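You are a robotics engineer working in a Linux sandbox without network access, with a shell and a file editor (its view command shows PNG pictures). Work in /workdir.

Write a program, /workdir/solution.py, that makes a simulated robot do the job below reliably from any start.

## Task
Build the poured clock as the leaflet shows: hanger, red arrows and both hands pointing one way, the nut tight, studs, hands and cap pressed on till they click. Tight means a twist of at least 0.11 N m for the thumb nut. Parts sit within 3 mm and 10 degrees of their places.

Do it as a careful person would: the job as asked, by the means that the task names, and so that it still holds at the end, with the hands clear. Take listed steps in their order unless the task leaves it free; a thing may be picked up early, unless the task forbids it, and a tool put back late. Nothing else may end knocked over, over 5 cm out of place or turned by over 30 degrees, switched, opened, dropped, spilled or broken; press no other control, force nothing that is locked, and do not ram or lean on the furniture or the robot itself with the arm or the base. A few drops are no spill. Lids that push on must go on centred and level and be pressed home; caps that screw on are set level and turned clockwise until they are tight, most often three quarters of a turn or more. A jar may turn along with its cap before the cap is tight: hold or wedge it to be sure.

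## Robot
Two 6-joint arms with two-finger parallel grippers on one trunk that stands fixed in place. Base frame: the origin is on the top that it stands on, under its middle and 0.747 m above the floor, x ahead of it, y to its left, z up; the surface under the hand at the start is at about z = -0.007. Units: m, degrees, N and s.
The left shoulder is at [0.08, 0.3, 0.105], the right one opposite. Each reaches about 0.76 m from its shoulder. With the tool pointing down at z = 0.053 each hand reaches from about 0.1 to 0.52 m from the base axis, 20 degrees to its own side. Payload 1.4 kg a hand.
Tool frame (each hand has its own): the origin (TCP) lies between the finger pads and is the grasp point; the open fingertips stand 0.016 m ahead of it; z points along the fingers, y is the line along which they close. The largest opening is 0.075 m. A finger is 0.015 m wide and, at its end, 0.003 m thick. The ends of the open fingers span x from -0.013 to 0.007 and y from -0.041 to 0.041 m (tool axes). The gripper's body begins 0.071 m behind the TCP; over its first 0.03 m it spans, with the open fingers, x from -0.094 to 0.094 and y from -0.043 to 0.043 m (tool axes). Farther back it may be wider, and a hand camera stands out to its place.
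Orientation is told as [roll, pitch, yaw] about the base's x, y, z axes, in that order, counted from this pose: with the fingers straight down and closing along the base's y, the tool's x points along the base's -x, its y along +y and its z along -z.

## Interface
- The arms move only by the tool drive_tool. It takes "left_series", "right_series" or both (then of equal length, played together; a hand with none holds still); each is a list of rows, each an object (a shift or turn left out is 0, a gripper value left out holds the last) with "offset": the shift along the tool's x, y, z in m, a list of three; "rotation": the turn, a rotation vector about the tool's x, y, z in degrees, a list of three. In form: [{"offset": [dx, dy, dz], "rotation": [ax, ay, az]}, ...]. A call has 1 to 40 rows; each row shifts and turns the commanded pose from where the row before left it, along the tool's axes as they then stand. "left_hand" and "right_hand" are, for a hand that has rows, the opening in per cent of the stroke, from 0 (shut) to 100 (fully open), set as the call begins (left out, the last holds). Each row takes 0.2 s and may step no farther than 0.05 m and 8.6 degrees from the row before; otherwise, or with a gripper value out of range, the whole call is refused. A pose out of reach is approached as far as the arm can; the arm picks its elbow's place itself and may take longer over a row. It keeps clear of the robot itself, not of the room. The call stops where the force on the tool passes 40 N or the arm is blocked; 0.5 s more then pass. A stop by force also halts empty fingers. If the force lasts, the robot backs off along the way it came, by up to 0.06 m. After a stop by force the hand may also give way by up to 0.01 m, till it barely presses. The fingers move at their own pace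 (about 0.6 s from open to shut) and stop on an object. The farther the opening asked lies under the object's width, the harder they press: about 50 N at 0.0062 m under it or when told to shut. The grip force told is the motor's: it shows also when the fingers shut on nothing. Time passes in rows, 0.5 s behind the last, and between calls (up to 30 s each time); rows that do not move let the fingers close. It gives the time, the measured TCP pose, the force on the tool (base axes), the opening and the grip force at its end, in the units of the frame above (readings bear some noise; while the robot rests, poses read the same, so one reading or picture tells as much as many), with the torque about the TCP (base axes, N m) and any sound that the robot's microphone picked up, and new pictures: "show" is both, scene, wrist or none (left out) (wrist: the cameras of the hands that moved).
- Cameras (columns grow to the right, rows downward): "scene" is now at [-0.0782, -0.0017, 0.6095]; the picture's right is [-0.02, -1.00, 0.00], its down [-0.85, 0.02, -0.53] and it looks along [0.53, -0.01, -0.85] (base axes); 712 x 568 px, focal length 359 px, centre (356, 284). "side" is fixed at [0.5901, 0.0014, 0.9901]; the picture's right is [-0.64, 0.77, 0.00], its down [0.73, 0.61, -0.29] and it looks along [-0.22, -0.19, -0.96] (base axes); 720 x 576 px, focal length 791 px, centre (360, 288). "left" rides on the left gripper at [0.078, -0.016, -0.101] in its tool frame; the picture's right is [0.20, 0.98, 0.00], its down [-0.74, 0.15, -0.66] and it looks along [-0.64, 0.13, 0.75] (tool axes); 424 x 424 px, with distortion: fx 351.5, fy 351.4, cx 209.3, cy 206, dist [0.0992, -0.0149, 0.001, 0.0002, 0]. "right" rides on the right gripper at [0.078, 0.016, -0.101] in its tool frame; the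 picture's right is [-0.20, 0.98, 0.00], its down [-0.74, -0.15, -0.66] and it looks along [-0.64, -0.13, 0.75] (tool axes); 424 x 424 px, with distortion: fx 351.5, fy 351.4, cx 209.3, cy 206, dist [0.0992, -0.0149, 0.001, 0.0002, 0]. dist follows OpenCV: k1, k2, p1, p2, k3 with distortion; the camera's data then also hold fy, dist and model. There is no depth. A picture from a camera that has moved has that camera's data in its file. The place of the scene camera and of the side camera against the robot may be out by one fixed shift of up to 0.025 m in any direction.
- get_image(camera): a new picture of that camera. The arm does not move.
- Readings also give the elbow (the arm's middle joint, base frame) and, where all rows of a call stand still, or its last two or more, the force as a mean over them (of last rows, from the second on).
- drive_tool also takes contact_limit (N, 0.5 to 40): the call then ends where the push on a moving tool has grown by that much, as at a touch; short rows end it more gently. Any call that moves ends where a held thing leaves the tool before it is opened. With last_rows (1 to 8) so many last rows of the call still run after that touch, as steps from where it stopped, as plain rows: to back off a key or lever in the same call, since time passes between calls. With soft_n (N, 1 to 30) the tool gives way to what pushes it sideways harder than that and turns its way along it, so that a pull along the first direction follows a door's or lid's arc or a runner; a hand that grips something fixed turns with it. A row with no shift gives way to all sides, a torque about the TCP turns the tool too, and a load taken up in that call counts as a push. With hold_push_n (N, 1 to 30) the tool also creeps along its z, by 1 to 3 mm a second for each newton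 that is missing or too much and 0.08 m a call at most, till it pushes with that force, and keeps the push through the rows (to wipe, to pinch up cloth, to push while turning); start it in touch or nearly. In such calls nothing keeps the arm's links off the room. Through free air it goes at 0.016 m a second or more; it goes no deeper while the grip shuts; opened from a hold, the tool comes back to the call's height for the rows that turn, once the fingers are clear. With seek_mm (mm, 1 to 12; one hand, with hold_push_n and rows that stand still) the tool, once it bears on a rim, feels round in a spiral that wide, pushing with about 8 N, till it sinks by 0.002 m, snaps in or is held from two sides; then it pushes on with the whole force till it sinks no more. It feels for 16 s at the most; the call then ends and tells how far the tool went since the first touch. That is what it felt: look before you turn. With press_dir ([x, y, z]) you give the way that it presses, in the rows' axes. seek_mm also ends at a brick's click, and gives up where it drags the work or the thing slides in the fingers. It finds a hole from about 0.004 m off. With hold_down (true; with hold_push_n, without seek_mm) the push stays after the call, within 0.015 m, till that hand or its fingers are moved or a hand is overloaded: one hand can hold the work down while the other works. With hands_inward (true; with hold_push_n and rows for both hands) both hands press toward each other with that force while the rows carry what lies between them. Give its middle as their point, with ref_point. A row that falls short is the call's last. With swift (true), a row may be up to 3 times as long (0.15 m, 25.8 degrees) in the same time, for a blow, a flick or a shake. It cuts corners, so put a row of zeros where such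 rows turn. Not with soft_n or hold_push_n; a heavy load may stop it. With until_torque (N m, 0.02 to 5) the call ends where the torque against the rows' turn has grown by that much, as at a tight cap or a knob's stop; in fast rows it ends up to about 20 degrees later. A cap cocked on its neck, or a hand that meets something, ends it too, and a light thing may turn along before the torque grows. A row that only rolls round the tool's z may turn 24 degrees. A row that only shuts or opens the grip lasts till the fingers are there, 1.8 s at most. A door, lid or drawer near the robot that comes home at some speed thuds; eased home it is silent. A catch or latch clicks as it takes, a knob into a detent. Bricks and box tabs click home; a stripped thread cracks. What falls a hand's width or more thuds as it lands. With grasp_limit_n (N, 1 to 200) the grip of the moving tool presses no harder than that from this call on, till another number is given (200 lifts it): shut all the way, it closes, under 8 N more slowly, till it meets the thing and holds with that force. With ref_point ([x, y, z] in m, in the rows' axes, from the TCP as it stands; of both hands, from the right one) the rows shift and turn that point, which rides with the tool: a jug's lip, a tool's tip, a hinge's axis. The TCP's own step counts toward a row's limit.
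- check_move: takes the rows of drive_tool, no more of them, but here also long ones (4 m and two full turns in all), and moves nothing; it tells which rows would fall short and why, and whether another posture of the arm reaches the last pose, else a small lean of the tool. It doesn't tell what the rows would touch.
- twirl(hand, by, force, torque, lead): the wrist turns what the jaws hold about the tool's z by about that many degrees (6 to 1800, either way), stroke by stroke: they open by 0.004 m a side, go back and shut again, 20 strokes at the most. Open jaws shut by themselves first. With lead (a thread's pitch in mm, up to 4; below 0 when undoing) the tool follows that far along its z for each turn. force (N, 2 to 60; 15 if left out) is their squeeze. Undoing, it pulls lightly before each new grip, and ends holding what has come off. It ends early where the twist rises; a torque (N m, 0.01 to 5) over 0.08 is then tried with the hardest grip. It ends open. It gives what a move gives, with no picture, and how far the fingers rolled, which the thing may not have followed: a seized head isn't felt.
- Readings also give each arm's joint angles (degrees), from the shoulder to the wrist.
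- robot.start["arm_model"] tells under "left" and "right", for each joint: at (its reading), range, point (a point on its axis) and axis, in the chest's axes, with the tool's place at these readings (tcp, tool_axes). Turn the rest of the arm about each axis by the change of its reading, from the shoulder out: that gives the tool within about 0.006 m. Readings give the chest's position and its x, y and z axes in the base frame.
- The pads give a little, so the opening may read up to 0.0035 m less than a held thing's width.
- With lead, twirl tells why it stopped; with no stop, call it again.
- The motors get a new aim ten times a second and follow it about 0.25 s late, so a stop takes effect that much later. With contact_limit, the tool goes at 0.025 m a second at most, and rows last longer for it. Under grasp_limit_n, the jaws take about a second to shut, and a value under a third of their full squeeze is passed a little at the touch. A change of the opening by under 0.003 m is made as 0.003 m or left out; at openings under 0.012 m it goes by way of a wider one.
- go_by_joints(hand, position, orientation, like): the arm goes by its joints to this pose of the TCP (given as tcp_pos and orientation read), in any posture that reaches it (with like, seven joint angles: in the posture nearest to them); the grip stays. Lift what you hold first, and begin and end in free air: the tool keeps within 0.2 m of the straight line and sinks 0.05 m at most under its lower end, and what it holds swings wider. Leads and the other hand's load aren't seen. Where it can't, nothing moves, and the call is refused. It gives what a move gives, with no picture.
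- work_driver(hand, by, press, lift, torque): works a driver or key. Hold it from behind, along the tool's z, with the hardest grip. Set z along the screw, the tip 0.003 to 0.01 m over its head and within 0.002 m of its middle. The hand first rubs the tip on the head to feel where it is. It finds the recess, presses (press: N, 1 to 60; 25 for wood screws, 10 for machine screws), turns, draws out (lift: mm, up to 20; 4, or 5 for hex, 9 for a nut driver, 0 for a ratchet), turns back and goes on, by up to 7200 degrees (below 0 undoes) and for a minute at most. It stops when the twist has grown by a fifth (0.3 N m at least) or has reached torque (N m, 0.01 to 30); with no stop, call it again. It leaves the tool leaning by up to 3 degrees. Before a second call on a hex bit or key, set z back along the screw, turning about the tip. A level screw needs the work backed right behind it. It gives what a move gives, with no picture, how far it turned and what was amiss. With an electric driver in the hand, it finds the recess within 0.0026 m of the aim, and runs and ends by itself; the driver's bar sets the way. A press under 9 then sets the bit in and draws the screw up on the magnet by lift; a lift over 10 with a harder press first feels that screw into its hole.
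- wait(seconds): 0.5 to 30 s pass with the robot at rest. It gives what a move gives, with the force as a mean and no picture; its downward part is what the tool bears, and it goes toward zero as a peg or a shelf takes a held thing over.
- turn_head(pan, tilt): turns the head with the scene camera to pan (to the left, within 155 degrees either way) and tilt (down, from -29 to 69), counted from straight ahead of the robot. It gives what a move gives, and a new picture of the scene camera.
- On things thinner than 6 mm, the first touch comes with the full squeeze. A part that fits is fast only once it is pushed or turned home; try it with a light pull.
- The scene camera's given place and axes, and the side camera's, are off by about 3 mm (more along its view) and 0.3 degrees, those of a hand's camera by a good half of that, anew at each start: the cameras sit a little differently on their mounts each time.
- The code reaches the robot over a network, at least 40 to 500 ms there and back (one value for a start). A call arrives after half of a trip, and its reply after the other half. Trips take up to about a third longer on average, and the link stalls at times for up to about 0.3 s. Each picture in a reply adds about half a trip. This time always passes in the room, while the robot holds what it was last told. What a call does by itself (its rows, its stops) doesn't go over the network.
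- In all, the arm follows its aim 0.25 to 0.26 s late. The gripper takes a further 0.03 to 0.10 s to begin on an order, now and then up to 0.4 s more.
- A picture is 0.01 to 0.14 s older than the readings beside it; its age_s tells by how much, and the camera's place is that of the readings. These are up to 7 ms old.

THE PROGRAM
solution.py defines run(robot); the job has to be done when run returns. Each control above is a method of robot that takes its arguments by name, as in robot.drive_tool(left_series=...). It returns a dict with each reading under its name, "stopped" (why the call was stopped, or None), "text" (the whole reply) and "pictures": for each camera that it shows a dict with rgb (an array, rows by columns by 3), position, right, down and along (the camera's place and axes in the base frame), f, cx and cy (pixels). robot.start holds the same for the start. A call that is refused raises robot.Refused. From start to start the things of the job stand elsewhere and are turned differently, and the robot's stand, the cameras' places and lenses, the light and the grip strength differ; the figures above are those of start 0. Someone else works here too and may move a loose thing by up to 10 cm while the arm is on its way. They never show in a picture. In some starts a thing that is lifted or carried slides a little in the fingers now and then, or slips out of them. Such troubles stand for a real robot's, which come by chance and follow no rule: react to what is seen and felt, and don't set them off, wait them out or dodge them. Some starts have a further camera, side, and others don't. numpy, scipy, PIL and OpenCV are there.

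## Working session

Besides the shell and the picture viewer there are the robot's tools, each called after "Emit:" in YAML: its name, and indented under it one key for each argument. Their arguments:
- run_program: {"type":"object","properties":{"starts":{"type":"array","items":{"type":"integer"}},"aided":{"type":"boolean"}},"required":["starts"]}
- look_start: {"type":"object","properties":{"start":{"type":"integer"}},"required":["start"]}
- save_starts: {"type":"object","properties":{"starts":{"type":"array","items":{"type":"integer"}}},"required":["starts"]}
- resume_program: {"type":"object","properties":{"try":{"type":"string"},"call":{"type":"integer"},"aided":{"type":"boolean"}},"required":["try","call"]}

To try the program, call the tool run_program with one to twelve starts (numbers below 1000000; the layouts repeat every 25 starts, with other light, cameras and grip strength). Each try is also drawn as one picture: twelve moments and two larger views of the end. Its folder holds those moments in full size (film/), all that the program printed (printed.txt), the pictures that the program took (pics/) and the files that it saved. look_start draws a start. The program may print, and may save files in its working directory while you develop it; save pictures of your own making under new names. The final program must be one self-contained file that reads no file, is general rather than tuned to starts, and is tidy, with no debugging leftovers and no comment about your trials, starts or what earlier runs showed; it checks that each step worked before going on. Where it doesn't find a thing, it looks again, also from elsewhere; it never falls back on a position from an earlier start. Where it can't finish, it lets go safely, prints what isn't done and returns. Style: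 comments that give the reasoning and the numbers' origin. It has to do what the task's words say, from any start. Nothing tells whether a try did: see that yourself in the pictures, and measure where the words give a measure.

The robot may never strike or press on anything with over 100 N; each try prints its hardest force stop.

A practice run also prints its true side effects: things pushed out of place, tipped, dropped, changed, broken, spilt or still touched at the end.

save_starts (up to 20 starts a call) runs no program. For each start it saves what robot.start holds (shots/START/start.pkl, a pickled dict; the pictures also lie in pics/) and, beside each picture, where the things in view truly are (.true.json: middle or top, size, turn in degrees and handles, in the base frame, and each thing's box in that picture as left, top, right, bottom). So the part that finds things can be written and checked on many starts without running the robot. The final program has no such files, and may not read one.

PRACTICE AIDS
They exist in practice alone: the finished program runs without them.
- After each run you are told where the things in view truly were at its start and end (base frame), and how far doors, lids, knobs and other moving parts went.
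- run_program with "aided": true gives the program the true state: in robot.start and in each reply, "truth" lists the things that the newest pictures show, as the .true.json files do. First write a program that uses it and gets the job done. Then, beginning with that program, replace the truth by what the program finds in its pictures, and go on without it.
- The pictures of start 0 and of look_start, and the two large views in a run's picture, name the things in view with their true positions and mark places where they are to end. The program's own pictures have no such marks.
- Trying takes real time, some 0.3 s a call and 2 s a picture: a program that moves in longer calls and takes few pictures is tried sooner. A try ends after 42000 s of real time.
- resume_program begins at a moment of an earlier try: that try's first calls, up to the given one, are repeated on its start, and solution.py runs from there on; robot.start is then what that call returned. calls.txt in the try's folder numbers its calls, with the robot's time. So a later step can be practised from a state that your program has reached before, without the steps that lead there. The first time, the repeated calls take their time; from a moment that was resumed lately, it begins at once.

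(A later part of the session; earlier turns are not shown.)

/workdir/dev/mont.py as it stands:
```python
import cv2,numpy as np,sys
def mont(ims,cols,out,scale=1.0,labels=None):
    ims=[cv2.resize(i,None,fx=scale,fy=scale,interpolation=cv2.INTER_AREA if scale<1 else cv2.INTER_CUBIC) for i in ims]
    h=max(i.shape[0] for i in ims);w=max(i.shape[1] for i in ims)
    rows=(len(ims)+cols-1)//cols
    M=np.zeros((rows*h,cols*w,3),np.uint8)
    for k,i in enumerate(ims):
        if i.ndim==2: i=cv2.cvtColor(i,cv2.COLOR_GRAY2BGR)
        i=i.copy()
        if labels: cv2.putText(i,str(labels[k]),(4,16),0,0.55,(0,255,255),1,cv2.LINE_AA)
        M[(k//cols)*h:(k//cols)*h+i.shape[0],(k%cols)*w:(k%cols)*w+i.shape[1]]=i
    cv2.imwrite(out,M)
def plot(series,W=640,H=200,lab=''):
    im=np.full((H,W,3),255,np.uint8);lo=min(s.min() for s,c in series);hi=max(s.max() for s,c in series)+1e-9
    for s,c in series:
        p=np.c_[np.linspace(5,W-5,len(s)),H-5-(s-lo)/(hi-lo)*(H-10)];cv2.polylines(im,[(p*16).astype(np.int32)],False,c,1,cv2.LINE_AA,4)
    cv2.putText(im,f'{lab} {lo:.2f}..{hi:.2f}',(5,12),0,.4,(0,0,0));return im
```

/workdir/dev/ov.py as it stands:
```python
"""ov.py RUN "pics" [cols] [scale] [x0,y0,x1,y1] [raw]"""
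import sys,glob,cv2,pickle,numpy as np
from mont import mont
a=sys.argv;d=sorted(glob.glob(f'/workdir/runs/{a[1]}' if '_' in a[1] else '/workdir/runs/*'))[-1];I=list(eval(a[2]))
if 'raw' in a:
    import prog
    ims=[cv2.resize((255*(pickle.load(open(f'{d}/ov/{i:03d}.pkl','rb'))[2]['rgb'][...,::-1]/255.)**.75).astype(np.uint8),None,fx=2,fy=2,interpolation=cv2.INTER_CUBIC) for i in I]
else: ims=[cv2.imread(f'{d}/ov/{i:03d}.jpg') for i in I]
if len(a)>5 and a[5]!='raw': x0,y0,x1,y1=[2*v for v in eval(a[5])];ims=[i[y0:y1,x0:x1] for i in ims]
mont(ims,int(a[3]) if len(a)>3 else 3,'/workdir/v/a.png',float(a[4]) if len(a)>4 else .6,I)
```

```bash
cd /workdir/src; cat f_world.py h_search.py
```

```text
# ------------------------------------------------------------------ the table and what is on it

class World:
    """Keeps track of the things by the cameras."""

    def __init__(self, robot):
        self.robot = robot
        self.belief = belief = Belief()
        self.random = np.random.default_rng(0)
        self.arms = [Arm(robot, belief, name) for name in ("left", "right")]
        self.table = Frame(belief, None, shift(z=-5), doubt(z=4))
        # The head camera is out by one shift of up to 25 mm, and sits loosely on its mount.
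        self.head = Frame(belief, Frame(belief, None, np.eye(4), doubt(10, 10)), np.eye(4),
                          doubt(2, 4, 0.25, 0.25))
        self.things = []
        self.reference = {}

    def new(self, name):
        self.things.append(Thing(self.belief, name, SHAPES[name]))
        return self.things[-1]

    def placed(self):
        return {thing: thing.pose for thing in self.things
                if thing.rests_on(self.table) or isinstance(thing.parent, Arm)}

    def picture(self, arm=None, data=None):
        """A picture of an arm's camera or of the head's, with the robot masked out."""
        name = arm.name if arm else "scene"
        data = data or self.robot.get_image(camera=name)["pictures"][name]
        seen = self.reference.setdefault(name, [])
        if (colour := table_colour(data["rgb"])) is not None:
            seen.append(colour)
        reference = np.median(seen, 0) if seen else np.array([-0.08, -0.18, 4.8])
        if arm:
            picture = Picture(data, arm.camera, reference)
            picture.clear[345:] = 0             # the gripper's body fills these rows
            hulls = apply(inv(arm.camera.within(arm)), finger_hulls(arm.opening, 1))
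        else:
            head = copy.copy(self.head)         # shares the unknowns, keeps this picture's pose
            head.local = shift(*np.multiply(data["position"], 1000))
            head.local[:3, :3] = Rotation.from_matrix(np.transpose(
                [data["right"], data["down"], data["along"]])).as_matrix()
            picture = Picture(data, head, reference)
            hulls = [apply(inv(head.pose), hull) for each in self.arms
                     for hull in self.arm_hulls(each)]
        for hull in hulls:
            picture.fill(picture.clear, hull, 0)
        return picture

    @staticmethod
    def arm_hulls(arm):
        links = link_poses(arm.side, arm.true_joints)
        half = max(43, arm.opening / 2 + 28)
        boxes = [(0, (-35, 50), (-40, 40), (-90, 30)), (1, (-30, 30), (-35, 35), (0, 295)),
                 (2, (-85, -30), (-30, 30), (-10, 260)), (3, (-100, 35), (-38, 38), (-30, 105)),
                 (6, (-75, -13), (-31, 31), (-195, -85)), (6, (-90, 7), (-half, half), (-88, -50))]
        return [apply(links[k], np.array(list(itertools.product(*spans)))) for k, *spans in boxes]

    def fit(self, picture, thing, span=99):
        """Fits one thing near where it is believed to be. Gives how well it fits, or 0 if it
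        is not seen there; the belief changes only with a good fit."""
        belief = self.belief
        mean, cov, blockers = belief.mean, belief.cov, self.placed()
        outline = Outline(picture, thing, blockers)
        if (count := len(outline.edges)) < 16:
            return 0
        riders = (Outline(picture, other, blockers) for other in blockers if other.rests_on(thing))
        change = rough_fit(outline, riders, self.random, span)
        if np.any(change):
            belief.mean = mean + change
            outline = Outline(picture, thing, self.placed())
        merit = 0
        if len(outline.edges) >= 16:
            share = fine_fit(outline, mean) * min(1, 1.15 * len(outline.edges) / count)
            colour = outline.colour_share()
            # Clutter puts an edge under a third of the points by chance, and under more of few.
            needed = 0.65 + 1.3 / np.sqrt(len(outline.edges))
            held = isinstance(thing.parent, Arm)        # then it is there, whatever is behind it
            merit = share + 0.3 * min(max(colour, 0.5) if held else colour, 0.6)
            merit *= merit > needed - 0.05 * held
            log_fit(picture, outline, share, colour, merit, mean, cov)  #dev
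        if not merit:
            belief.mean, belief.cov = mean, cov
        return merit

    def give_leeway(self, thing):
        """Allows for a thing having been nudged, or having slid in the fingers, unnoticed."""
        yaw = 0 if thing.name in ROUND else 6
        if isinstance(thing.parent, Arm):       # it pivots between the pads, and slides up or down
            thing.loosen([0.5, 0.2, 0.5, 2 * DEG, 6 * DEG, 2 * DEG], thing.parent.pose @ shift(z=12))
            thing.loosen(doubt(0, 2 * (thing.name != "dial"), 0, yaw * thing.name.endswith("hand")),
                         upright(thing.pose))
        elif thing.parent is self.table or thing.name in KNOBS and thing.parent.name == "board":
            thing.loosen(doubt(3, 0, 0, yaw / 2, thing.local))
        else:
            thing.loosen(doubt(0.4, 0, 0, yaw))

    def track(self, picture, thing, edges):
        """Fits a thing where it is believed to be. Unless that fits well, it is also tried
        within its leeway, and left there if that fits clearly better."""
        belief = self.belief
        before = belief.mean, belief.cov
        merit = self.fit(picture, thing)
        edge_on = thing.name == "dial" and thing.parent is picture.camera.parent
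        if merit < 1 and edges > 30 and not edge_on:
            first, (belief.mean, belief.cov) = (belief.mean, belief.cov), before
            self.give_leeway(thing)
            least = 0 if isinstance(thing.parent, Arm) else 0.8 + 1.3 / np.sqrt(edges)
            if self.fit(picture, thing) > max(merit + 0.1, least):
                DEV.line += "*"  #dev
                return True
            belief.mean, belief.cov = first
        return merit > 0

    def observe(self, picture, names=SHAPES.keys() - {"leaflet"}):
        """Fits the things in the picture, the biggest first. Gives those it saw."""
        log_picture(self, picture)  #dev
        blockers = self.placed()
        sizes = {thing: len(Outline(picture, thing, blockers).edges)
                 for thing in blockers if thing.name in names}
        return {thing for thing in sorted(sizes, key=sizes.get, reverse=True)
                if sizes[thing] >= 16 and self.track(picture, thing, sizes[thing])}

    def spots_of(self, thing):
        """The colour spots of a thing and, with less weight, of what lies on it."""
        return np.concatenate([
            np.c_[apply(part.within(thing), part.shape.spots[:, :3]),
                  part.shape.spots[:, 3:] * [1, 1 if part is thing else 0.25]]
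            for part in self.things if part is thing or part.rests_on(thing)])

    def guesses(self, picture, thing, z):
        """Upright poses at the height z whose colours suit the picture, the best first."""
        spots = self.spots_of(thing)
        size = norm(thing.shape.corners[:, :2], axis=1).max()
        view = inv(picture.camera.pose)
        scale = picture.focal[0] / (picture.camera.pose[2, 3] - z) / 1.3      # pixels a mm
        stride = int(np.clip(size * scale / 5, 2, 16))
        blur = 1 if stride < 3 else 2 if stride < 8 else 4
        places = picture.on_level(grid(*(np.arange(4, n - 4, stride) for n in picture.size)), z)
        places = twist(np.pad(places[norm(places, axis=1) < 1100], [(0, 0), (0, 3)]))
        turns = turn(Z, np.arange(0, 360, 5) * DEG)
        merit = np.max([picture.colour_match(view @ places @ each, spots, blur)
                        for each in turns[::9]], 0)
        poses = places[np.argsort(-merit)[:60]] @ turns[:, None]
        for step in (0.12, 0.05, 0.02, 0):          # each turn finds its own best place
            merit = picture.colour_match(view @ poses, spots, blur if step > 0.03 else 1)
            best = poses[np.arange(len(turns)), merit.argmax(1)]
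            nudges = grid(range(-2, 3), range(-2, 3)) * step * min(size, 100)
            poses = twist(np.pad(nudges, [(0, 0), (0, 4)])) @ best[:, None]
        merit = merit.max(1)
        peaks = np.flatnonzero(merit >= np.max([np.roll(merit, k) for k in range(-4, 5)], 0))
        return [best[k] for k in peaks[np.argsort(-merit[peaks])][:4] if merit[k] > 0.25]

    def try_poses(self, picture, thing, choices, favours=0.0):
        """Keeps the (parent, local pose, doubt) that fits the picture best, if any does.
        Gives the merit of each, 0 where it does not fit."""
        before = thing.parent, thing.local, self.belief.mean, self.belief.cov
        merits, result = np.zeros(len(choices)), before
        for k, (choice, favour) in enumerate(zip(choices, merits + favours)):
            self.belief.mean, self.belief.cov = before[2:]
            thing.put(*choice)
            if merit := self.fit(picture, thing, 5):
                merit += favour + (picture.cover(thing) / 150 if thing.name in KNOBS else 1.6 *
                                   picture.colour_match(thing.within(picture.camera),
                                                        self.spots_of(thing), 0))
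                DEV.line += f"={merit:.2f}"  #dev
            if merit > merits.max():
                result = *choice[:2], self.belief.mean, self.belief.cov
            merits[k] = merit
        thing.parent, thing.local, self.belief.mean, self.belief.cov = result
        return merits

    def find(self, picture, thing):
        """Looks all over the picture for a thing that stands on the table or on the puck."""
        log_picture(self, picture)  #dev
        floor = self.table.pose
        z = floor[2, 3] + (35.2 if thing.name == "dial" else 0)
        sigmas = doubt(40, 2, 1, 15) if thing.name == "leaflet" else doubt(40, 0.1, 0.1, 15)
        choices = [(self.table, inv(floor) @ pose, sigmas) for pose in self.guesses(picture, thing, z)]
        return (self.try_poses(picture, thing, choices) > 0).any()

    def read_arrow(self, picture, thing):
        """Outlines repeat as a thing turns; a close picture of its red arrow settles its turn."""
        if thing.name not in ("dial", "movement"):
            return True
        arrow = thing.shape.spots[thing.shape.spots[:, 3] == RED]
        angles = np.arange(0, 360, 3 if thing.name == "dial" else 90) * DEG
        merit = picture.colour_match(thing.within(picture.camera) @ turn(Z, angles), arrow, 1)
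        if merit.max() < 0.4 * arrow[:, 4].sum():
            return False
        if merit[0] < 0.8 * merit.max():
            thing.hand_over(thing.parent, turn(Z, angles[merit.argmax()]))
            thing.loosen(doubt(0.5, 0, 0, 3))
            return bool(self.fit(picture, thing))
        return True
# ------------------------------------------------------------------ finding the kit

BIG = ("holder", "board", "dial", "movement")       # the head camera can make these out
PANS = (0, 40, -40)                                 # together these views take in the table


class Finder(Mover):
    def __init__(self, robot):
        super().__init__(robot)
        self.kit = {name: self.new(name) for name in SHAPES if name != "stud"}
        self.studs = [self.new("stud") for _ in range(4)]
        for name, (x, y, angle) in ON_BOARD.items():
            self.kit[name].put(self.kit["board"], shift(x, y, 18) @ turn(Z, angle),
                               doubt(0.6, 0.15, 0.3, 1))
        self.specks = []                # places where a small part may be: odds against, name, point
        self.tried = []                 # and the places that have been looked at for nothing
        self.failed = []                # arms and tool poses with which taking the part went wrong
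        self.done = []                  # the parts that are in their places
        self.unsure = False             # something went wrong, so things may have moved

    def calibrate_camera(self, arm, picture):
        """The fingers' outline tells how the camera sits on the gripper."""
        fingers = Thing(self.belief, "fingers", finger_outline(arm.opening))
        fingers.put(arm, np.eye(4), doubt(0.05, 0.05))
        log_picture(self, picture)  #dev
        picture.clear[:] = 1
        return self.fit(picture, fingers)

    def head_picture(self, pan, tilt=52):
        self.head.loosen(doubt(0, 0, 0.05, 0.03))
        return self.picture(None, self.robot.turn_head(pan=pan, tilt=tilt)["pictures"]["scene"])

    def look(self, arm):
        """A hand's camera sees the dial that it holds edge on, so the head looks too."""
        seen = set()
        if arm.held is self.kit["dial"]:
            x, y, _ = arm.held.middle
            pan, tilt = np.arctan2([y, 570], [x + 80, np.hypot(x + 80, y)]) / DEG
            seen = self.observe(self.head_picture(5 * round(pan / 5), min(5 * round(tilt / 5), 65)), BIG[:3])
        return seen | super().look(arm)

    def survey(self):
        """Finds everything. Both hands look at the big things, which calibrates the arms."""
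        for arm in self.arms:
            self.calibrate_camera(arm, self.picture(arm, self.robot.start["pictures"][arm.name]))
            arm.drive(self.route(arm, PARKED, STROKE)[0], 24)
            self.calibrate_camera(arm, self.picture(arm))
        pictures = [self.head_picture(pan) for pan in PANS]
        big, sure = [self.kit[name] for name in BIG], set()
        for picture, thing in itertools.product(pictures, big + [self.kit["leaflet"]]):
            if not thing.parent:
                self.find(picture, thing)
        self.note_walls(pictures)
        for arm, (thing, roll) in itertools.product(self.arms, zip(big, (0, 50, -50, 0))):
            if thing.parent and (norm(thing.pose[:2, 3] - arm.axis) < 620 or thing is big[0]):
                seen = self.view(thing.pose[:3, 3], 270, roll=roll, arms=[arm])
                sure |= {other for other in big if other in seen and self.read_arrow(self.last, other)}
        for thing in big:
            if thing not in sure:
                self.locate(thing)
        self.note_walls(pictures)       # again, as the head camera's shift is known by now
        self.note_puck()
        for picture, knob in itertools.product(pictures, (self.studs[0], self.kit["cap"])):
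            self.note_specks(picture, knob)
        log("specks", [(round(a, 1), b, c.round()) for a, b, c in self.specks])  #dev
        for knob in self.studs + [self.kit["cap"]]:
            with contextlib.suppress(Trouble):      # it is looked for again when it is needed
                self.locate(knob)
        log_truth(*big)  #dev

    def note_puck(self):
        """The dial lies on a puck, which it hides."""
        self.kit["puck"].put(self.kit["dial"], shift(z=-35), doubt(2))
        self.kit["puck"].hand_over(self.table)

    def confirm(self, thing, arm=None):
        """Whether a close view, first from where that arm is, shows the thing in its place."""
        for slant in (None, 35, 55)[0 if arm else 1:]:
            seen = (self.view(thing.middle, 270 if thing.name in BIG else 175, slant) if slant
                    else self.look(arm))
            if thing in seen and self.read_arrow(self.last, thing):
                return True
        return False

    def lookouts(self, near):
        """Pictures from ever farther afield: round a point, by the head, all over the table."""
        views = [(near, distance, 30) for distance in (230, 400) if near is not None] + [None]
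        for reach, angles in ((150, (-90, -45, 0, 45, 90)), (480, (-45, 0, 45, 90))):
            views += [([*arm.axis + reach * turn(Z, arm.side * angle * DEG)[:2, X], 0], 400, 30, 0, [arm])
                      for arm in self.arms for angle in angles]
        for view in views:
            if view is None:
                for arm in self.arms:
                    self.park(arm)
                yield from map(self.head_picture, PANS)
            else:
                self.view(*view)
                if self.last:
                    yield self.last

    def locate(self, thing):
        """Makes sure of where a thing is: someone may have moved it, or it may have fallen."""
        if thing.root is not thing:
            self.locate(thing.root)
        if thing.parent and self.confirm(thing):
            return
        near, thing.parent = thing.middle if thing.parent else None, None
        if near is not None:
            self.specks, self.tried = [], []
        if self.try_specks(thing):
            return
        for picture in self.lookouts(near):
            if thing.name not in BIG:
                self.note_specks(picture, thing)
                if self.try_specks(thing):
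                    return
            elif self.find(picture, thing) and self.confirm(thing):
                if thing.name == "dial":
                    self.note_puck()
                log_truth(thing)  #dev
                return
            thing.parent = None
        raise Trouble(f"the {thing.name} is nowhere to be seen")

    def find_specks(self, picture, thing):
        """Patches of a small part's colour and size that nothing known accounts for: the odds
        against each, and its place."""
        relief, view, placed = self.relief(), inv(picture.camera.pose), self.placed()
        known = np.concatenate([apply(pose, other.shape.spots[
            (other.shape.spots[:, 3] == thing.shape.spots[0, 3]) & (other.shape.spots[:, 4] > 0), :3])
            for other, pose in placed.items()])
        known = picture.project(apply(view, known))
        robot = self.robot_shape()
        for hull in self.arm_hulls(self.arms[0])[:3] + self.arm_hulls(self.arms[1])[:3]:
            robot.solid(hull)
        blockers = [(robot, np.eye(4))] + [(other.shape, pose) for other, pose in placed.items()
                                           if other.name == "leaflet"]
        for pixel, area in zip(*picture.patches(thing)):
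            ray = picture.on_level(np.tile(pixel, (23, 1)), self.table.pose[Z, 3] + np.c_[52:6:-2])
            point = ray[np.argmax(ray[:, Z] - 9.1 < relief.height(ray, 0))]
            scale = picture.focal[0] / apply(view, point[None])[0, Z]
            size = area / scale ** 2 / ConvexHull(thing.shape.corners[:, :2]).volume / 1.27
            if (0.08 < size < 3.5 and norm(point) < 1100
                    and (norm(known - pixel, axis=1) > 12 * scale).all()
                    and not hidden(point[None], picture.camera.pose[:3, 3], blockers)):
                yield abs(np.log(size)) + (point[Z] > 25), point

    def note_specks(self, picture, thing):
        for odds, point in self.find_specks(picture, thing):
            odds += 1.5 * sum(norm(point - place) < 14 for place in self.tried)
            if odds < 3.3:
                self.specks.append((odds, thing.name, point))

    def try_specks(self, thing):
        """Looks at the likeliest places. A drop of paint can pass for a knob from one side,
        and a knob on its side for an upright one, so a second look from elsewhere decides."""
        for _ in range(10):
            specks = [speck for speck in self.specks if speck[1] == thing.name]
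            if not specks:
                break
            point = min(specks, key=lambda speck: speck[0])[2]
            self.specks = [speck for speck in self.specks
                           if speck[1] != thing.name or norm(speck[2] - point) > 14]
            self.view(point, 190, 45)
            specks = [(odds + norm(place - point) / 10, place)
                      for odds, place in (self.find_specks(self.last, thing) if self.last else [])
                      if norm(place - point) < 25 and odds < 2]
            if specks:
                favours = self.identify(thing, min(specks, key=lambda speck: speck[0])[1])
                if thing.parent:
                    point, thing.parent = thing.middle, None
                    self.view(point, 140, 62, 60)
                    if self.last:
                        self.identify(thing, point, favours)
            if thing.parent:
                log_truth(thing)  #dev
                return True
            self.tried.append(point)
        return False

    def tell_ends(self, knob):
        """Only from its side can one see which way round a knob lies."""
        point, axis, parent = knob.middle, knob.pose[:3, Z], knob.parent
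        local, knob.parent = knob.within(parent), None
        self.view(point, 150, 25, across=axis)
        if self.last:
            self.identify(knob, point)
        if not knob.parent:
            knob.put(parent, local, doubt(1.5, 0.15, 0.3, 10, local))
        log_truth(knob)  #dev

    def identify(self, thing, point, favours=0.0):
        """Places the thing if the newest picture shows it in line with the point, lying in any
        way. Gives how much worse than the best each of the ways fits."""
        pixel = self.last.project(apply(inv(self.last.camera.pose), point[None]))
        (parent, z), choices = self.support(point, thing), []
        for lying in resting_poses(thing):
            middle = apply(lying, thing.shape.middle[None])[0]
            place = upright(inv(parent.pose) @ shift(*self.last.on_level(pixel, z + middle[Z])[0, :2], z))
            any_way = thing.name in ROUND and abs(lying[Z, Z]) > 0.5
            sigmas = doubt(np.ptp(thing.shape.corners[:, Y]) / 7, 0.15, 0.3, 0 if any_way else 15, lying)
            choices += [(parent, place @ turn(Z, angle * DEG) @ shift(*-middle[:2]) @ lying, sigmas)
                        for angle in range(0, 360, 360 if any_way else 30)]
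        standing = 0.04 * np.eye(len(choices))[0] * (thing.name in KNOBS)      # as most do
        merits = self.try_poses(self.last, thing, choices, favours + standing)
        if merits.max() < (1.35 if thing.name in KNOBS else 1.05):
            thing.parent = None
        return np.maximum(merits - merits.max(), -0.3)

    def support(self, point, without):
        """What a small thing at this place lies on, and the height of that."""
        best = self.table, self.table.pose[Z, 3]
        for thing, pose in self.placed().items():
            if thing.name in BIG + ("puck",) and thing is not without and thing.rests_on(self.table):
                for planes, corners in thing.shape.solids:
                    top = corners[:, Z].max()
                    inside = planes @ [*apply(inv(pose), point[None])[0, :2], top - 1, 1]
                    wide = np.ptp(corners[:, :2], axis=0).min() > 20
                    if wide and inside.max() < 0 and pose[Z, 3] + top > best[1]:
                        best = thing, pose[Z, 3] + top
        return best
```

```bash
cd /workdir/dev; cat hooks.py | head -130; cat G; grep -n "SEATS = " -B8 -A22 ../src/b_shapes.py; grep -n "def resting_poses" -A16 ../src/*.py | cut -d- -f2-
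```

```text
# ---- dev hooks
import pickle,os,time,json,traceback,sys
np.set_printoptions(suppress=True,linewidth=200,precision=2)
cv2.setNumThreads(1)
class DEV: out=None;save=False;npic=0;last=None;ov=None;truth={};robot=None;line='';patience=2;F=12;until=None;t0=time.time()
def log(*a):
    flush_picture()
    if DEV.out: print(*a,file=DEV.out,flush=True)
def flush_picture():
    if DEV.line and DEV.out: print(f'   p{DEV.npic}:'+DEV.line,file=DEV.out,flush=True)
    if DEV.line and DEV.save and DEV.ov is not None: cv2.imwrite(f'ov/{DEV.npic:03d}.jpg',DEV.ov,[cv2.IMWRITE_JPEG_QUALITY,88])
    DEV.line=''
def log_picture(world,picture):
    if picture is DEV.last: return
    flush_picture();DEV.last=picture;DEV.npic+=1;DEV.line=' '
    DEV.ov=cv2.resize(picture.rgb[...,::-1],None,fx=2,fy=2,interpolation=cv2.INTER_CUBIC)
    if DEV.save:
        os.makedirs('ov',exist_ok=True);arm=[a for a in world.arms if a.camera is picture.camera]
        pickle.dump((world,arm[0] if arm else None,DEV.robot.data[id(picture.rgb)]),open(f'ov/{DEV.npic:03d}.pkl','wb'))
def log_fit(picture,outline,share,colour,merit,mean,cov):
    t=outline.thing;d=t.belief.mean-mean;s=np.sqrt(np.diag(cov))+1e-9;m=np.sqrt(abs((d/s)@np.linalg.solve(cov/np.outer(s,s)+1e-9*np.eye(len(d)),d/s)))
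    DEV.line+=f" {t.name[:4]}{'' if merit else '!'}({len(outline.edges)} {share:.2f} {colour:.1f} m{m:.1f})"
    if DEV.ov is not None and picture is DEV.last:
        for u in outline.trace(t.within(picture.camera))[0]:
            if abs(u).max()<2000: cv2.circle(DEV.ov,tuple(np.round(((u+.5)*2-.5)*16).astype(int)),13,(0,255,0) if merit else (255,0,255),-1,cv2.LINE_AA,4)
def extras(r): return {k:v for k,v in r.items() if not k.startswith(('left_','right_','chest','head','left j','right j')) and k not in('stopped','text','time','truth','pictures')}
def log_move(arm,n,options,r):
    if DEV.save:
        with open('moves.pkl','ab') as f: pickle.dump(dict(n=DEV.robot.n,rows=n,side=arm.side,aim=arm.aim,slack=arm.slack,cmd=joints_for(arm.side,arm.command),q=arm.joints,F=r[arm.name+'_ft_force'],T=r[arm.name+'_wrist_torque'],trim=arm.trim,t=r['time'],stopped=r['stopped']),f)
    o={k:v for k,v in options.items() if k!='show'}
    log(f"  c{DEV.robot.n} {arm.name[0]} {n}r at",arm.pose[:3,3].round(1),'lag',(arm.command[:3,3]-arm.reading[:3,3]).round(1),'F',np.array(r[arm.name+'_ft_force']).round(0),f'op {arm.opening:.1f}',o or '',r['stopped'] or '',extras(r) or '')
class Proxy:
    def __init__(s,r): s.r=r;s.start=r.start;s.Refused=r.Refused;s.n=0;s.data={};s.note(r.start)
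    def __reduce__(s): return (the_robot,())
    def note(s,r):
        for p in (r.get('pictures') or {}).values(): s.data[id(p['rgb'])]=p
        while len(s.data)>12: s.data.pop(next(iter(s.data)))
        if r.get('truth'): DEV.truth=r['truth']
    def __getattr__(s,k):
        f=getattr(s.r,k)
        def g(**a):
            s.n+=1;r=f(**a);s.note(r);return r
        return g
def the_robot(): return DEV.robot
def log_truth(*things):
    for t in things:
        c=[o for o in DEV.truth if o['name'].endswith(t.name)]
        if c:
            p=apply(t.pose,(t.shape.corners.min(0)+t.shape.corners.max(0))[None]/2)[0];o=min(c,key=lambda o:norm(np.array(o['centre'])*1e3-p))
            log('   TRUE',t.name,np.array(o['centre'])*1e3,'z',np.array(o['foot_top_z'])*1e3,'yaw',o['yaw'],'tilt',o.get('tilt'),'| est',p.round(1),f'yaw {yaw_of(t.pose)/DEG:.1f} tilt {tilt_of(t.pose)/DEG:.1f}')
def checkpoint(job,tag):
    log(f'== {tag} call {DEV.robot.n} real {time.time()-DEV.t0:.0f}s cpu {time.process_time():.0f}s')
    os.makedirs('ck',exist_ok=True);pickle.dump((job,DEV.npic),open(f'ck/{DEV.robot.n}.pkl','wb'))
def upgrade(job):
    for t in job.things: t.shape=SHAPES[t.name]
    job.__dict__.setdefault('failed',[])
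    for o in [job]+job.arms: o.robot=DEV.robot
    if not hasattr(job,'walls'): job.walls=Relief(-np.inf);job.walls.heights[:,job.beyond_walls]=2000
    return job
Relief.__getstate__=lambda s:np.packbits(s.heights>1000)
Relief.__setstate__=lambda s,b:setattr(s,'heights',np.float32(np.where(np.unpackbits(b).reshape(3,*Relief.SIZE),2000,-np.inf)))
def dev_run(robot):
    DEV.robot=Proxy(robot);DEV.out=open('log.txt','w');DEV.save=True;job=None
    if robot.start.get('time',1)>0.5:
        import types;sys.modules['ck']=types.SimpleNamespace(NoRobot=type('N',(),{}))
        tr,n=open('/workdir/dev/resume.txt').read().split();DEV.robot.n=int(n);job,DEV.npic=pickle.load(open(f'/workdir/runs/{tr}/ck/{n}.pkl','rb'))
        upgrade(job)
    try: main(DEV.robot,job)
    except Exception: log(traceback.format_exc());print("CRASH",traceback.format_exc()[-100:])
    log('end',DEV.robot.n,'calls',DEV.npic,'pictures',f'real {time.time()-DEV.t0:.0f}s cpu {time.process_time():.0f}s')
def main(robot,job):
    (job or Job(robot)).build()
Job.__getstate__=lambda s:{**s.__dict__,'last':None}
Thing.__getstate__=lambda s:{**s.__dict__,'shape':None}
#!/usr/bin/env python
"""G RUNGLOB from to [kinds: c=moves p=pictures m=miss] [names to keep in pictures]"""
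import sys,glob,re
a=sys.argv+[""]*5;on=False;out=''
for l in open(sorted(glob.glob('/workdir/runs/'+a[1]))[-1]+'/log.txt'):
    first=not on and re.search(a[2] or '.',l);on=on or first
    if not on: continue
    s=re.sub(r'\s+',' ',l).strip().replace('[ ','[').replace(' ]',']');s=re.sub(r'(\d)\.(?=[ \]])',r'\1',s);s=re.sub(r'(\d)\.0\b',r'\1',s)
    if re.match(r'p\d+:',s):
        if 'p' in a[4]:
            it=re.findall(r'(\w+!?)\((\d+) (\S+) (\S+) m(\S+?)\)(\*?)',s);out+='\n'+s.split()[0]+' '.join(f"{n}({c} {sh.lstrip('0')} m{m}){st}" for n,c,sh,co,m,st in it if not a[5] or n[:3] in a[5])
    elif re.match(r'c\d+ ',s):
        if 'c' in a[4] or 'heard' in s or 'leant' in s: out+='\n'+re.sub(r"\{'(left|right)_hand[^}]*\}",'',s)[:190]
    elif s.startswith('miss'):
        if 'm' in a[4]: out+=' '+re.sub(r'(\.\d)\d',r'\1',s)
    elif s.startswith('off'): out+=' '+re.sub(r'(\.\d)\d',r'\1',s[4:])
    elif s.startswith('TRUE'):
        if 't' in a[4]: out+='\n'+re.sub(r' z \[[^]]*\]','',s[5:])
    elif not s.startswith(('specks','spin costs')): out+='\n'+re.sub(r' cpu \d+s','',s)[:200]
    if not first and a[3] and re.search(a[3],l): break
print(out.strip())
240-    "cap": knob_shape([(12, 0), (12, 9), (6, 12.2)], RED),
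241-}
242-KNOBS = ("stud", "cap")
243-ROUND = KNOBS + ("rubber washer", "steel washer", "thumb nut")
244-PRESSED = KNOBS + ("hour hand", "minute hand")
245-# The leaflet's steps in their order. For each part: the height of its seat on what takes it
246-# (the nut's is the top of the thread), the height over that below which it has passed every
247-# edge on which it can catch, and the height at which the hand aims.
248:SEATS = {"movement": (12, 2.5, -2), "hanger": (17.1, 9, 4.5), "rubber washer": (18.3, 11, 5),
249-         "dial": (21.2, 15, 12.5), "steel washer": (26.2, 7, 4), "thumb nut": (33.5, 2.8, -2),
250-         "stud": (0.4, 2.4, -3), "hour hand": (39, 4, -2), "minute hand": (45.4, 4.2, -2),
251-         "cap": (52.2, 2.5, -3)}
252-NUT_DOWN = 27.7                         # the nut's height on the movement when it is tight
253-
254-
255-def resting_poses(thing):
256-    """How a thing can rest on a level face: upright, and a knob also on its side or head."""
257-    if thing.name not in KNOBS:
258-        return [np.eye(4)]
259-    height = thing.shape.corners[:, Z].max()
260-    return [np.eye(4), shift(z=6) @ turn(Y, np.pi / 2) @ shift(z=-height / 2),
261-            shift(z=height) @ turn(Y, np.pi)]
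../src/b_shapes.py:255:def resting_poses(thing):
256-    """How a thing can rest on a level face: upright, and a knob also on its side or head."""
257-    if thing.name not in KNOBS:
258-        return [np.eye(4)]
259-    height = thing.shape.corners[:, Z].max()
260-    return [np.eye(4), shift(z=6) @ turn(Y, np.pi / 2) @ shift(z=-height / 2),
261-            shift(z=height) @ turn(Y, np.pi)]
```

```bash
cd /workdir/dev; ./G '048_start20' 'surveyed' '' ct | cut -c1-170 | awk '!s[$0]++' | head -30; echo ------; ./G '048_start15' 'put thumb' '' t | grep -v '^stroke\|^thumb\|^dial\|poured' | cut -c1-200 | head -60
```

```text
== surveyed call 200 real 175s
check right hand would fall short: row 7, 8, 9, 10, 11, 12 (row 7: the arm would meet the robot'
check right hand would fall short: row 7, 9, 10, 11, 12 (row 7: the arm would meet the robot's b
plan movement left lean 40 way 0 tip 0 cost inf pick 0 1 stations
TROUBLE no hand can take the movement
== trouble call 204 real 175s
c205 r 3r at [275.5 -242.7 50.8] lag [0.7 -0 -0.9] F [1 -0 -1] op 75.1 
c208 r 11r at [274.8 -243.9 111.5] lag [1.4 -0.5 2.9] F [0 -0 -0] op 75.1
c210 r 9r at [420.3 -216.9 139.1] lag [1.1 -0.1 -0.5] F [-4 -1 -2] op 75.1 
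c213 r 9r at [274.9 -299.1 400.1] lag [-2.7 1.3 1.1] F [0 0 -1] op 75.1
c215 l 18r at [126.9 -123.8 152.9] lag [-1.4 0.3 -2.2] F [0 -0 0] op 75.1 
c218 l 17r at [267.7 303 371.5] lag [-1.3 0.9 0.9] F [0 -2 -1] op 75.1
== trouble call 222 real 186s
c224 r 10r at [419.8 -216.9 138.7] lag [1 1.2 -2.2] F [-3 -2 -1] op 75.1 
c227 r 9r at [274.4 -295.3 401.8] lag [-2.3 -2.1 -0.5] F [-1 2 -2] op 75.1
c229 l 18r at [126.4 -123.4 153.8] lag [-1.1 -0.2 -3.1] F [0 5 -3] op 75.1 
c232 l 17r at [268.7 302.3 373.5] lag [-2.1 1.9 -1.6] F [-0 0 -1] op 75.1
== trouble call 236 real 195s
end 236 calls 66 pictures real 195s
------
== put thumb nut call 436 real 452s
plan stud right lean 44 way 31 tip 8 cost 13.2 pick 10.4 4 stations
in hand [4.57 2.97 1.73 19.24 -23.26 -0.16]
stud [752 -439 41] yaw -51 tilt 2 | est [755.8 -435.6 38.9] yaw 0.4 tilt 30.9
== held stud call 561 real 929s [0.6 -0.5 3.2] [1.8 -0.1 3.3] ~ [1.1 0.1 3.1] ~ [1.3 -0.0 3.1] ledge 1.3 [1.3 -0.1 3.4] ~ [0.6 0.0 3.4] ~ [1.5 -0.4 3.3] ledge 1 [1.2 0.0 3.3] ~ [0.5 0.5 3.3]
TROUBLE the right arm stopped: stopped in row 1 (right hand): the held thing left the tool; the commanded pose is now the measured one
== trouble call 588 real 1005s
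stud [343 -205 5] yaw -115 tilt 92 | est [349.6 -205.2 2.7] yaw 157.1 tilt 90
stud [343 -205 5] yaw -115 tilt 92 | est [349.6 -205.2 2.6] yaw 157.1 tilt 90
plan stud right lean 51 way 18 tip 8 cost 11.8 pick 8.1 4 stations
TROUBLE the right hand does not get to where it is sent
== trouble call 631 real 1054s
route arch 1 crowding 0.1 rows 21.7
stud [343 -205 5] yaw -115 tilt 92 | est [349.9 -205.2 2.6] yaw 153.2 tilt 90
plan stud left lean 40 way 0 tip 0 cost inf pick inf 4 stations
TROUBLE no hand can take the stud
== trouble call 644 real 1068s
end 648 calls 218 pictures real 1072s
```

```bash
cd /workdir/dev; ./G '048_start15' 'plan stud' 'call 631' ctpm stu,dia,hol | cut -c1-170 | head -120
```

```text
plan stud right lean 44 way 31 tip 8 cost 13.2 pick 10.4 4 stations
c552 r 30r at [743.7 -439.1 49.4] lag [-1.6 -3.7 -0.5] F [-2 0 0] op 30.4 
p179:stud(51 .96 m0.9)
c554 r 3r at [746.6 -438.7 27] lag [-2 -4 -2] F [-2 1 -0] op 23.4 
p180:stud(49 .91 m0.5)
c556 r 2r at [746.6 -440.3 19.8] lag [-1.8 -3.5 2.3] F [2 1 0] op 23.4
p181:stud(54 .78 m0.9) stud(51 .80 m1) miss [-0.3 -0.3 1.1]
c558 r 3r at [746.5 -439.5 20] lag [-1.6 -2.1 -0.1] F [-2 0 -0] op 12.3 {'grasp_limit_n': 200, 'right_hand': 0}
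c559 r 3r at [746.5 -439.6 20] lag [-1.6 -2.1 -0.1] F [-1 0 -0] op 12.3 
c560 r 5r at [745 -437.5 53.7] lag [-2.2 -1.3 -2] F [-2 0 0] op 12.3
p182:stud!(47 .32 m0.6) stud!(48 .42 m0.9)
in hand [4.57 2.97 1.73 19.24 -23.26 -0.16]
stud [752 -439 41] yaw -51 tilt 2 | est [755.8 -435.6 38.9] yaw 0.4 tilt 30.9
== held stud call 561 real 929s
c562 r 14r at [408.9 -214.9 77.8] lag [-3.5 1.1 2] F [1 0 1] op 12.3
p183:dial(179 .91 m2.2) hold!(67 .39 m0.7) hold!(67 .60 m0.5) stud!(52 .40 m1.5) stud!(50 .44 m1.6)
c564 r 3r at [406 -218 63.8] lag [-1.2 1.2 -1.7] F [1 0 2] op 12.3
p184:dial(182 .93 m1.4) hold!(90 .40 m2.3) hold!(90 .60 m3.1) stud!(47 .43 m0.8) stud!(50 .48 m0.7) miss [0.1 1.9 0.3]
c566 r 2r at [406.5 -217.1 64.1] lag [-1.5 1.5 -1.5] F [-0 0 -0] op 12.3
p185:dial(180 .93 m0.9) hold!(89 .34 m2) hold!(90 .49 m2.4) stud!(53 .45 m0.8) stud!(51 .49 m0.6) miss [-0.3 1.8 0.3]
c568 r 2r at [406.3 -216.5 64.2] lag [-1.2 1.4 -0.9] F [0 -0 -0] op 12.3
p186:dial(185 .94 m0.5) hold!(93 .38 m1.5) hold!(88 .59 m0.9) stud!(50 .40 m0.8) stud!(52 .44 m1.1) miss [-0.1 1.1 0.3]
c570 r 5r at [406.2 -215.7 57.6] lag [-1.7 0.7 -4.7] F [-1 -2 3] op 12.3
p187:dial(152 .93 m1.3) hold!(102 .44 m1.4) hold!(104 .53 m0.9) stud!(40 .50 m1.4) stud!(27 .29 m1) [0.6 -0.5 3.2]
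c572 r 4r at [408 -215.8 57.9] lag [-3.3 0.3 -7.8] F [-2 -0 6] op 11.9
p188:dial(147 .95 m1.5) hold!(99 .42 m3.3) hold!(99 .53 m2.8) stud!(39 .33 m0.9) stud!(30 .36 m0.7) [1.8 -0.1 3.3]
c574 r 12r at [406.9 -216.2 57.6] lag [-14.3 -5.3 -14.9] F [1 0 5] op 11.9 ~
p189:dial(152 .82 m1.4) dial(154 .86 m1.6) hold!(100 .39 m1.7) hold!(101 .55 m2.7) stud!(39 .41 m0.8) stud!(39 .46 m1.2) [1.1 0.1 3.1]
c576 r 12r at [407 -215.8 57.4] lag [-20.6 -5.7 -21.1] F [-0 -0 6] op 11.9 ~
p190:dial(151 .89 m1.9) hold!(102 .41 m3) hold!(104 .52 m2.6) stud!(41 .34 m1.1) stud!(31 .44 m0.6) [1.3 -0.0 3.1] ledge 1.3
c578 r 7r at [408.2 -215.3 58.7] lag [-3.6 0.8 -7.9] F [-3 -1 4] op 11.9
p191:dial(151 .91 m1.4) hold!(98 .34 m1.6) hold!(100 .53 m3) stud!(41 .44 m0.9) stud!(38 .50 m0.9) [1.3 -0.1 3.4]
c580 r 12r at [406.7 -215.6 57.9] lag [-14.2 -5.8 -15.3] F [3 1 3] op 11.9 ~
p192:dial(150 .83 m1.2) hold!(101 .42 m1.9) hold!(101 .59 m3.4) stud!(36 .44 m1.3) stud!(33 .47 m1.3) [0.6 0.0 3.4]
c582 r 12r at [407.7 -216.4 57.8] lag [-21.1 -5 -20.9] F [0 1 5] op 11.9 ~
p193:dial(149 .85 m1.2) hold!(99 .43 m3.2) hold!(98 .55 m1.4) stud!(41 .29 m0.9) stud!(29 .27 m0.9) [1.5 -0.4 3.3] ledge 1
c584 r 7r at [407.8 -214.6 58.2] lag [-3.4 0.4 -7.7] F [-1 -1 4] op 11.9
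p194:dial(149 .95 m0.9) hold!(98 .39 m3.3) hold(101 .60 m3.2) stud!(42 .40 m1.6) stud!(40 .47 m1.3) [1.2 0.0 3.3]
c586 r 12r at [406.7 -216.5 57] lag [-14.7 -5 -15] F [-1 0 3] op 11.9 ~
p195:dial(153 .90 m1.6) hold!(99 .42 m3.2) hold!(100 .55 m1.8) stud!(44 .48 m1.5) stud!(30 .43 m1.1) [0.5 0.5 3.3]
c588 r 12r at [401.8 -215.4 51.5] lag [-14.8 -5.7 -15.1] F [-2 -0 1] op 0 stopped in row 1 (right hand): the held thing left the tool; the commanded pose is now the measu
TROUBLE the right arm stopped: stopped in row 1 (right hand): the held thing left the tool; the commanded pose is now the measured one
== trouble call 588 real 1005s
c589 r 3r at [403.2 -215.6 52.4] lag [-1.5 0.2 -1] F [-0 -0 0] op 11.9 
c590 r 11r at [402.9 -216.6 113.1] lag [0.9 0.6 3.2] F [-0 -0 -0] op 11.9
c591 r 7r at [402.2 -187.3 147.3] lag [0.7 2.4 -0.6] F [-1 -0 -1] op 74.9 
p196:dial(308 .92 m2.3) hold(158 .69 m5.5) hold(151 .74 m3.3) stud!(36 .61 m2.6) stud!(33 .42 m1.6)
c593 r 2r at [403.3 -188.1 148.8] lag [0.1 1.5 -2.3] F [-1 -1 1] op 74.9 
p197:dial(304 .94 m0.4) hold(157 .75 m2.3) hold(157 .80 m1.2) stud!(36 .44 m1.6) stud!(35 .40 m1.6)
c595 r 3r at [400.7 -217.8 97.8] lag [0.1 1 -1.1] F [3 3 0] op 74.9 
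p198:dial(339 .94 m1.9) hold(151 .69 m2) hold(152 .81 m1.5)* stud!(38 .39 m3) stud!(36 .64 m3.1)
c597 r 6r at [378.6 -218.5 90.4] lag [-0.7 1.2 -0.5] F [1 -0 2] op 74.9 
p199:dial(319 .93 m1.7) hold!(101 .56 m0.3) hold!(101 .55 m0.3) stud!(45 .47 m1.5) stud!(47 .38 m1.5)
c599 r 5r at [368.1 -216.6 142.6] lag [2 2 -0.6] F [-3 -1 -1] op 74.9 
p200:dial(344 .94 m1.1) hold(221 .65 m1.6) hold(218 .80 m1.1)*
c601 r 3r at [366.8 -211.2 110] lag [-1.3 1 -0.3] F [1 0 2] op 74.9 
p201:dial(346 .96 m1.2) hold(191 .72 m2.1) hold(190 .77 m1.1)
c604 r 7r at [198.4 -267.5 212.4] lag [-4.4 -0.6 -1.9] F [-0 2 2] op 74.9 
p202:dial(267 .91 m2.3) hold(220 .70 m0.6) hold(225 .76 m0.2)
c607 r 7r at [325 -212.3 70.1] lag [-0.5 0.9 -3.1] F [-0 -0 1] op 74.9 
p203:dial(289 .96 m0.7) hold(104 .80 m0.7) hold(107 .74 m0.3) stud(34 .74 m0.8) stud(50 .84 m2.4) stud!(45 .47 m0.9) stud!(47 .55 m1.6) stud!(44 .34 m1) stud(42 .71 m3.6)
c609 r 8r at [326.2 -196.4 47.7] lag [-0.6 -0.4 0.6] F [0 0 0] op 74.9 
p204:hold(121 .67 m2.3) hold(127 .69 m0.4) dial(109 .96 m1) stud!(16 .81 m0.5) stud!(43 .65 m0.7) stud(61 .89 m2) stud!(51 .51 m1.9) stud!(54 .52 m2.3) stud!(46 .52 m1.6)
stud [343 -205 5] yaw -115 tilt 92 | est [349.6 -205.2 2.7] yaw 157.1 tilt 90
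c611 r 18r at [340.5 -220.3 32.7] lag [-0.2 -1.3 -2.1] F [0 0 -0] op 74.9 
p205:dial(64 .67 m0.6) dial(62 .66 m0.3) hold!(33 .52 m2.7) hold(33 .91 m1.8)* stud!(36 .50 m1) stud(49 .96 m3.6) stud!(53 .30 m1.7) stud!(53 .43 m1.1) stud!(53 .49 m2.2)
stud [343 -205 5] yaw -115 tilt 92 | est [349.6 -205.2 2.6] yaw 157.1 tilt 90
plan stud right lean 51 way 18 tip 8 cost 11.8 pick 8.1 4 stations
c614 r 22r at [332.3 -205.4 42.9] lag [2 0.1 -0.6] F [1 1 1] op 31.1 
p206:hold(181 .66 m0.9) hold(182 .66 m1.3) dial(134 .90 m3.3) stud(43 .79 m1.2) stud(42 .81 m0.8)
c616 r 3r at [335.3 -204.3 24] lag [0.3 -0.6 -1.2] F [1 -0 2] op 23.1 
p207:hold(146 .77 m1.3) hold(149 .72 m1.5) dial(121 .87 m2.3) dial(124 .88 m2.7) stud(41 .76 m1.7) stud(42 .83 m0.8)
c618 r 2r at [335.9 -205 19.9] lag [-0.1 0.2 -7.1] F [-3 -2 9] op 23.1
p208:hold(139 .75 m1.1) hold(141 .74 m1.4) dial(121 .90 m1.8) dial(124 .94 m2) stud!(39 .67 m0.7) stud!(41 .66 m0.3) miss [0.3 0.6 -5.1]
c620 r 2r at [335.6 -205.4 19.7] lag [-0.1 0.6 -8.6] F [-6 -1 9] op 23.1
p209:hold(138 .75 m0.9) hold(137 .77 m1.1) dial(121 .91 m1.5) dial(123 .93 m1.7) stud(39 .74 m0.7) stud(41 .71 m0.4) miss [0.3 0.9 -5.1]
c622 r 2r at [335.6 -205.1 19.7] lag [0 1.1 -9.9] F [-8 -3 11] op 23.1
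p210:hold(138 .76 m0.6) hold(141 .75 m0.9) dial(127 .92 m1.4) dial(122 .93 m1.6) stud(38 .68 m1) stud(40 .72 m0.4) miss [0.3 0.9 -5.0]
c624 r 2r at [335.5 -205.1 19.5] lag [0.1 1.5 -11.4] F [-9 -3 15] op 23.1
p211:hold(141 .77 m0.7) hold(143 .74 m1) dial(127 .93 m1.3) dial(127 .94 m1.5) stud(39 .77 m0.4) stud(40 .70 m0.4) miss [0.2 0.9 -4.9]
c626 r 2r at [335.5 -205 19.5] lag [0.1 1.9 -12.8] F [-10 -5 16] op 22.7
p212:hold(145 .72 m1.2) hold(146 .75 m1.3) dial(124 .92 m1) dial(124 .90 m1.2) stud(38 .74 m0.8) stud(41 .76 m0.4) miss [0.3 0.8 -4.9]
c628 r 2r at [335.3 -204.6 19.4] lag [0.2 2.3 -14.3] F [-12 -5 19] op 22.7
p213:hold(142 .70 m0.8) hold(145 .72 m0.8) dial(126 .88 m1.1) dial(126 .91 m1.2) stud(38 .74 m0.4) stud(41 .76 m0.3) miss [0.2 0.8 -4.8]
c630 r 2r at [334.8 -204.3 17.6] lag [0.3 2 -13.7] F [-11 -5 17] op 22.7
p214:hold(144 .72 m2.5) hold(147 .74 m2.6) dial(123 .90 m2) dial(125 .94 m2.1) stud(40 .82 m1.6) miss [-0.2 0.6 -4.7]
TROUBLE the right hand does not get to where it is sent
== trouble call 631 real 1054s
```

```bash
cd /workdir/dev; ./E ov.py 048_start15 "[180,181,182,186,207,209]" 3 0.55 ; echo
```

```text
(no output)
```

View /workdir/dev/v/a.png

```text
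The path /workdir/dev/v/a.png does not exist. Please provide a valid path.
```

```bash
cd /workdir/dev; tail -3 ov.py; ls -la /workdir/v/a.png
```

```text
else: ims=[cv2.imread(f'{d}/ov/{i:03d}.jpg') for i in I]
if len(a)>5 and a[5]!='raw': x0,y0,x1,y1=[2*v for v in eval(a[5])];ims=[i[y0:y1,x0:x1] for i in ims]
mont(ims,int(a[3]) if len(a)>3 else 3,'/workdir/v/a.png',float(a[4]) if len(a)>4 else .6,I)
-rw-r--r-- 1 agent agent 1391850 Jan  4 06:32 /workdir/v/a.png
```

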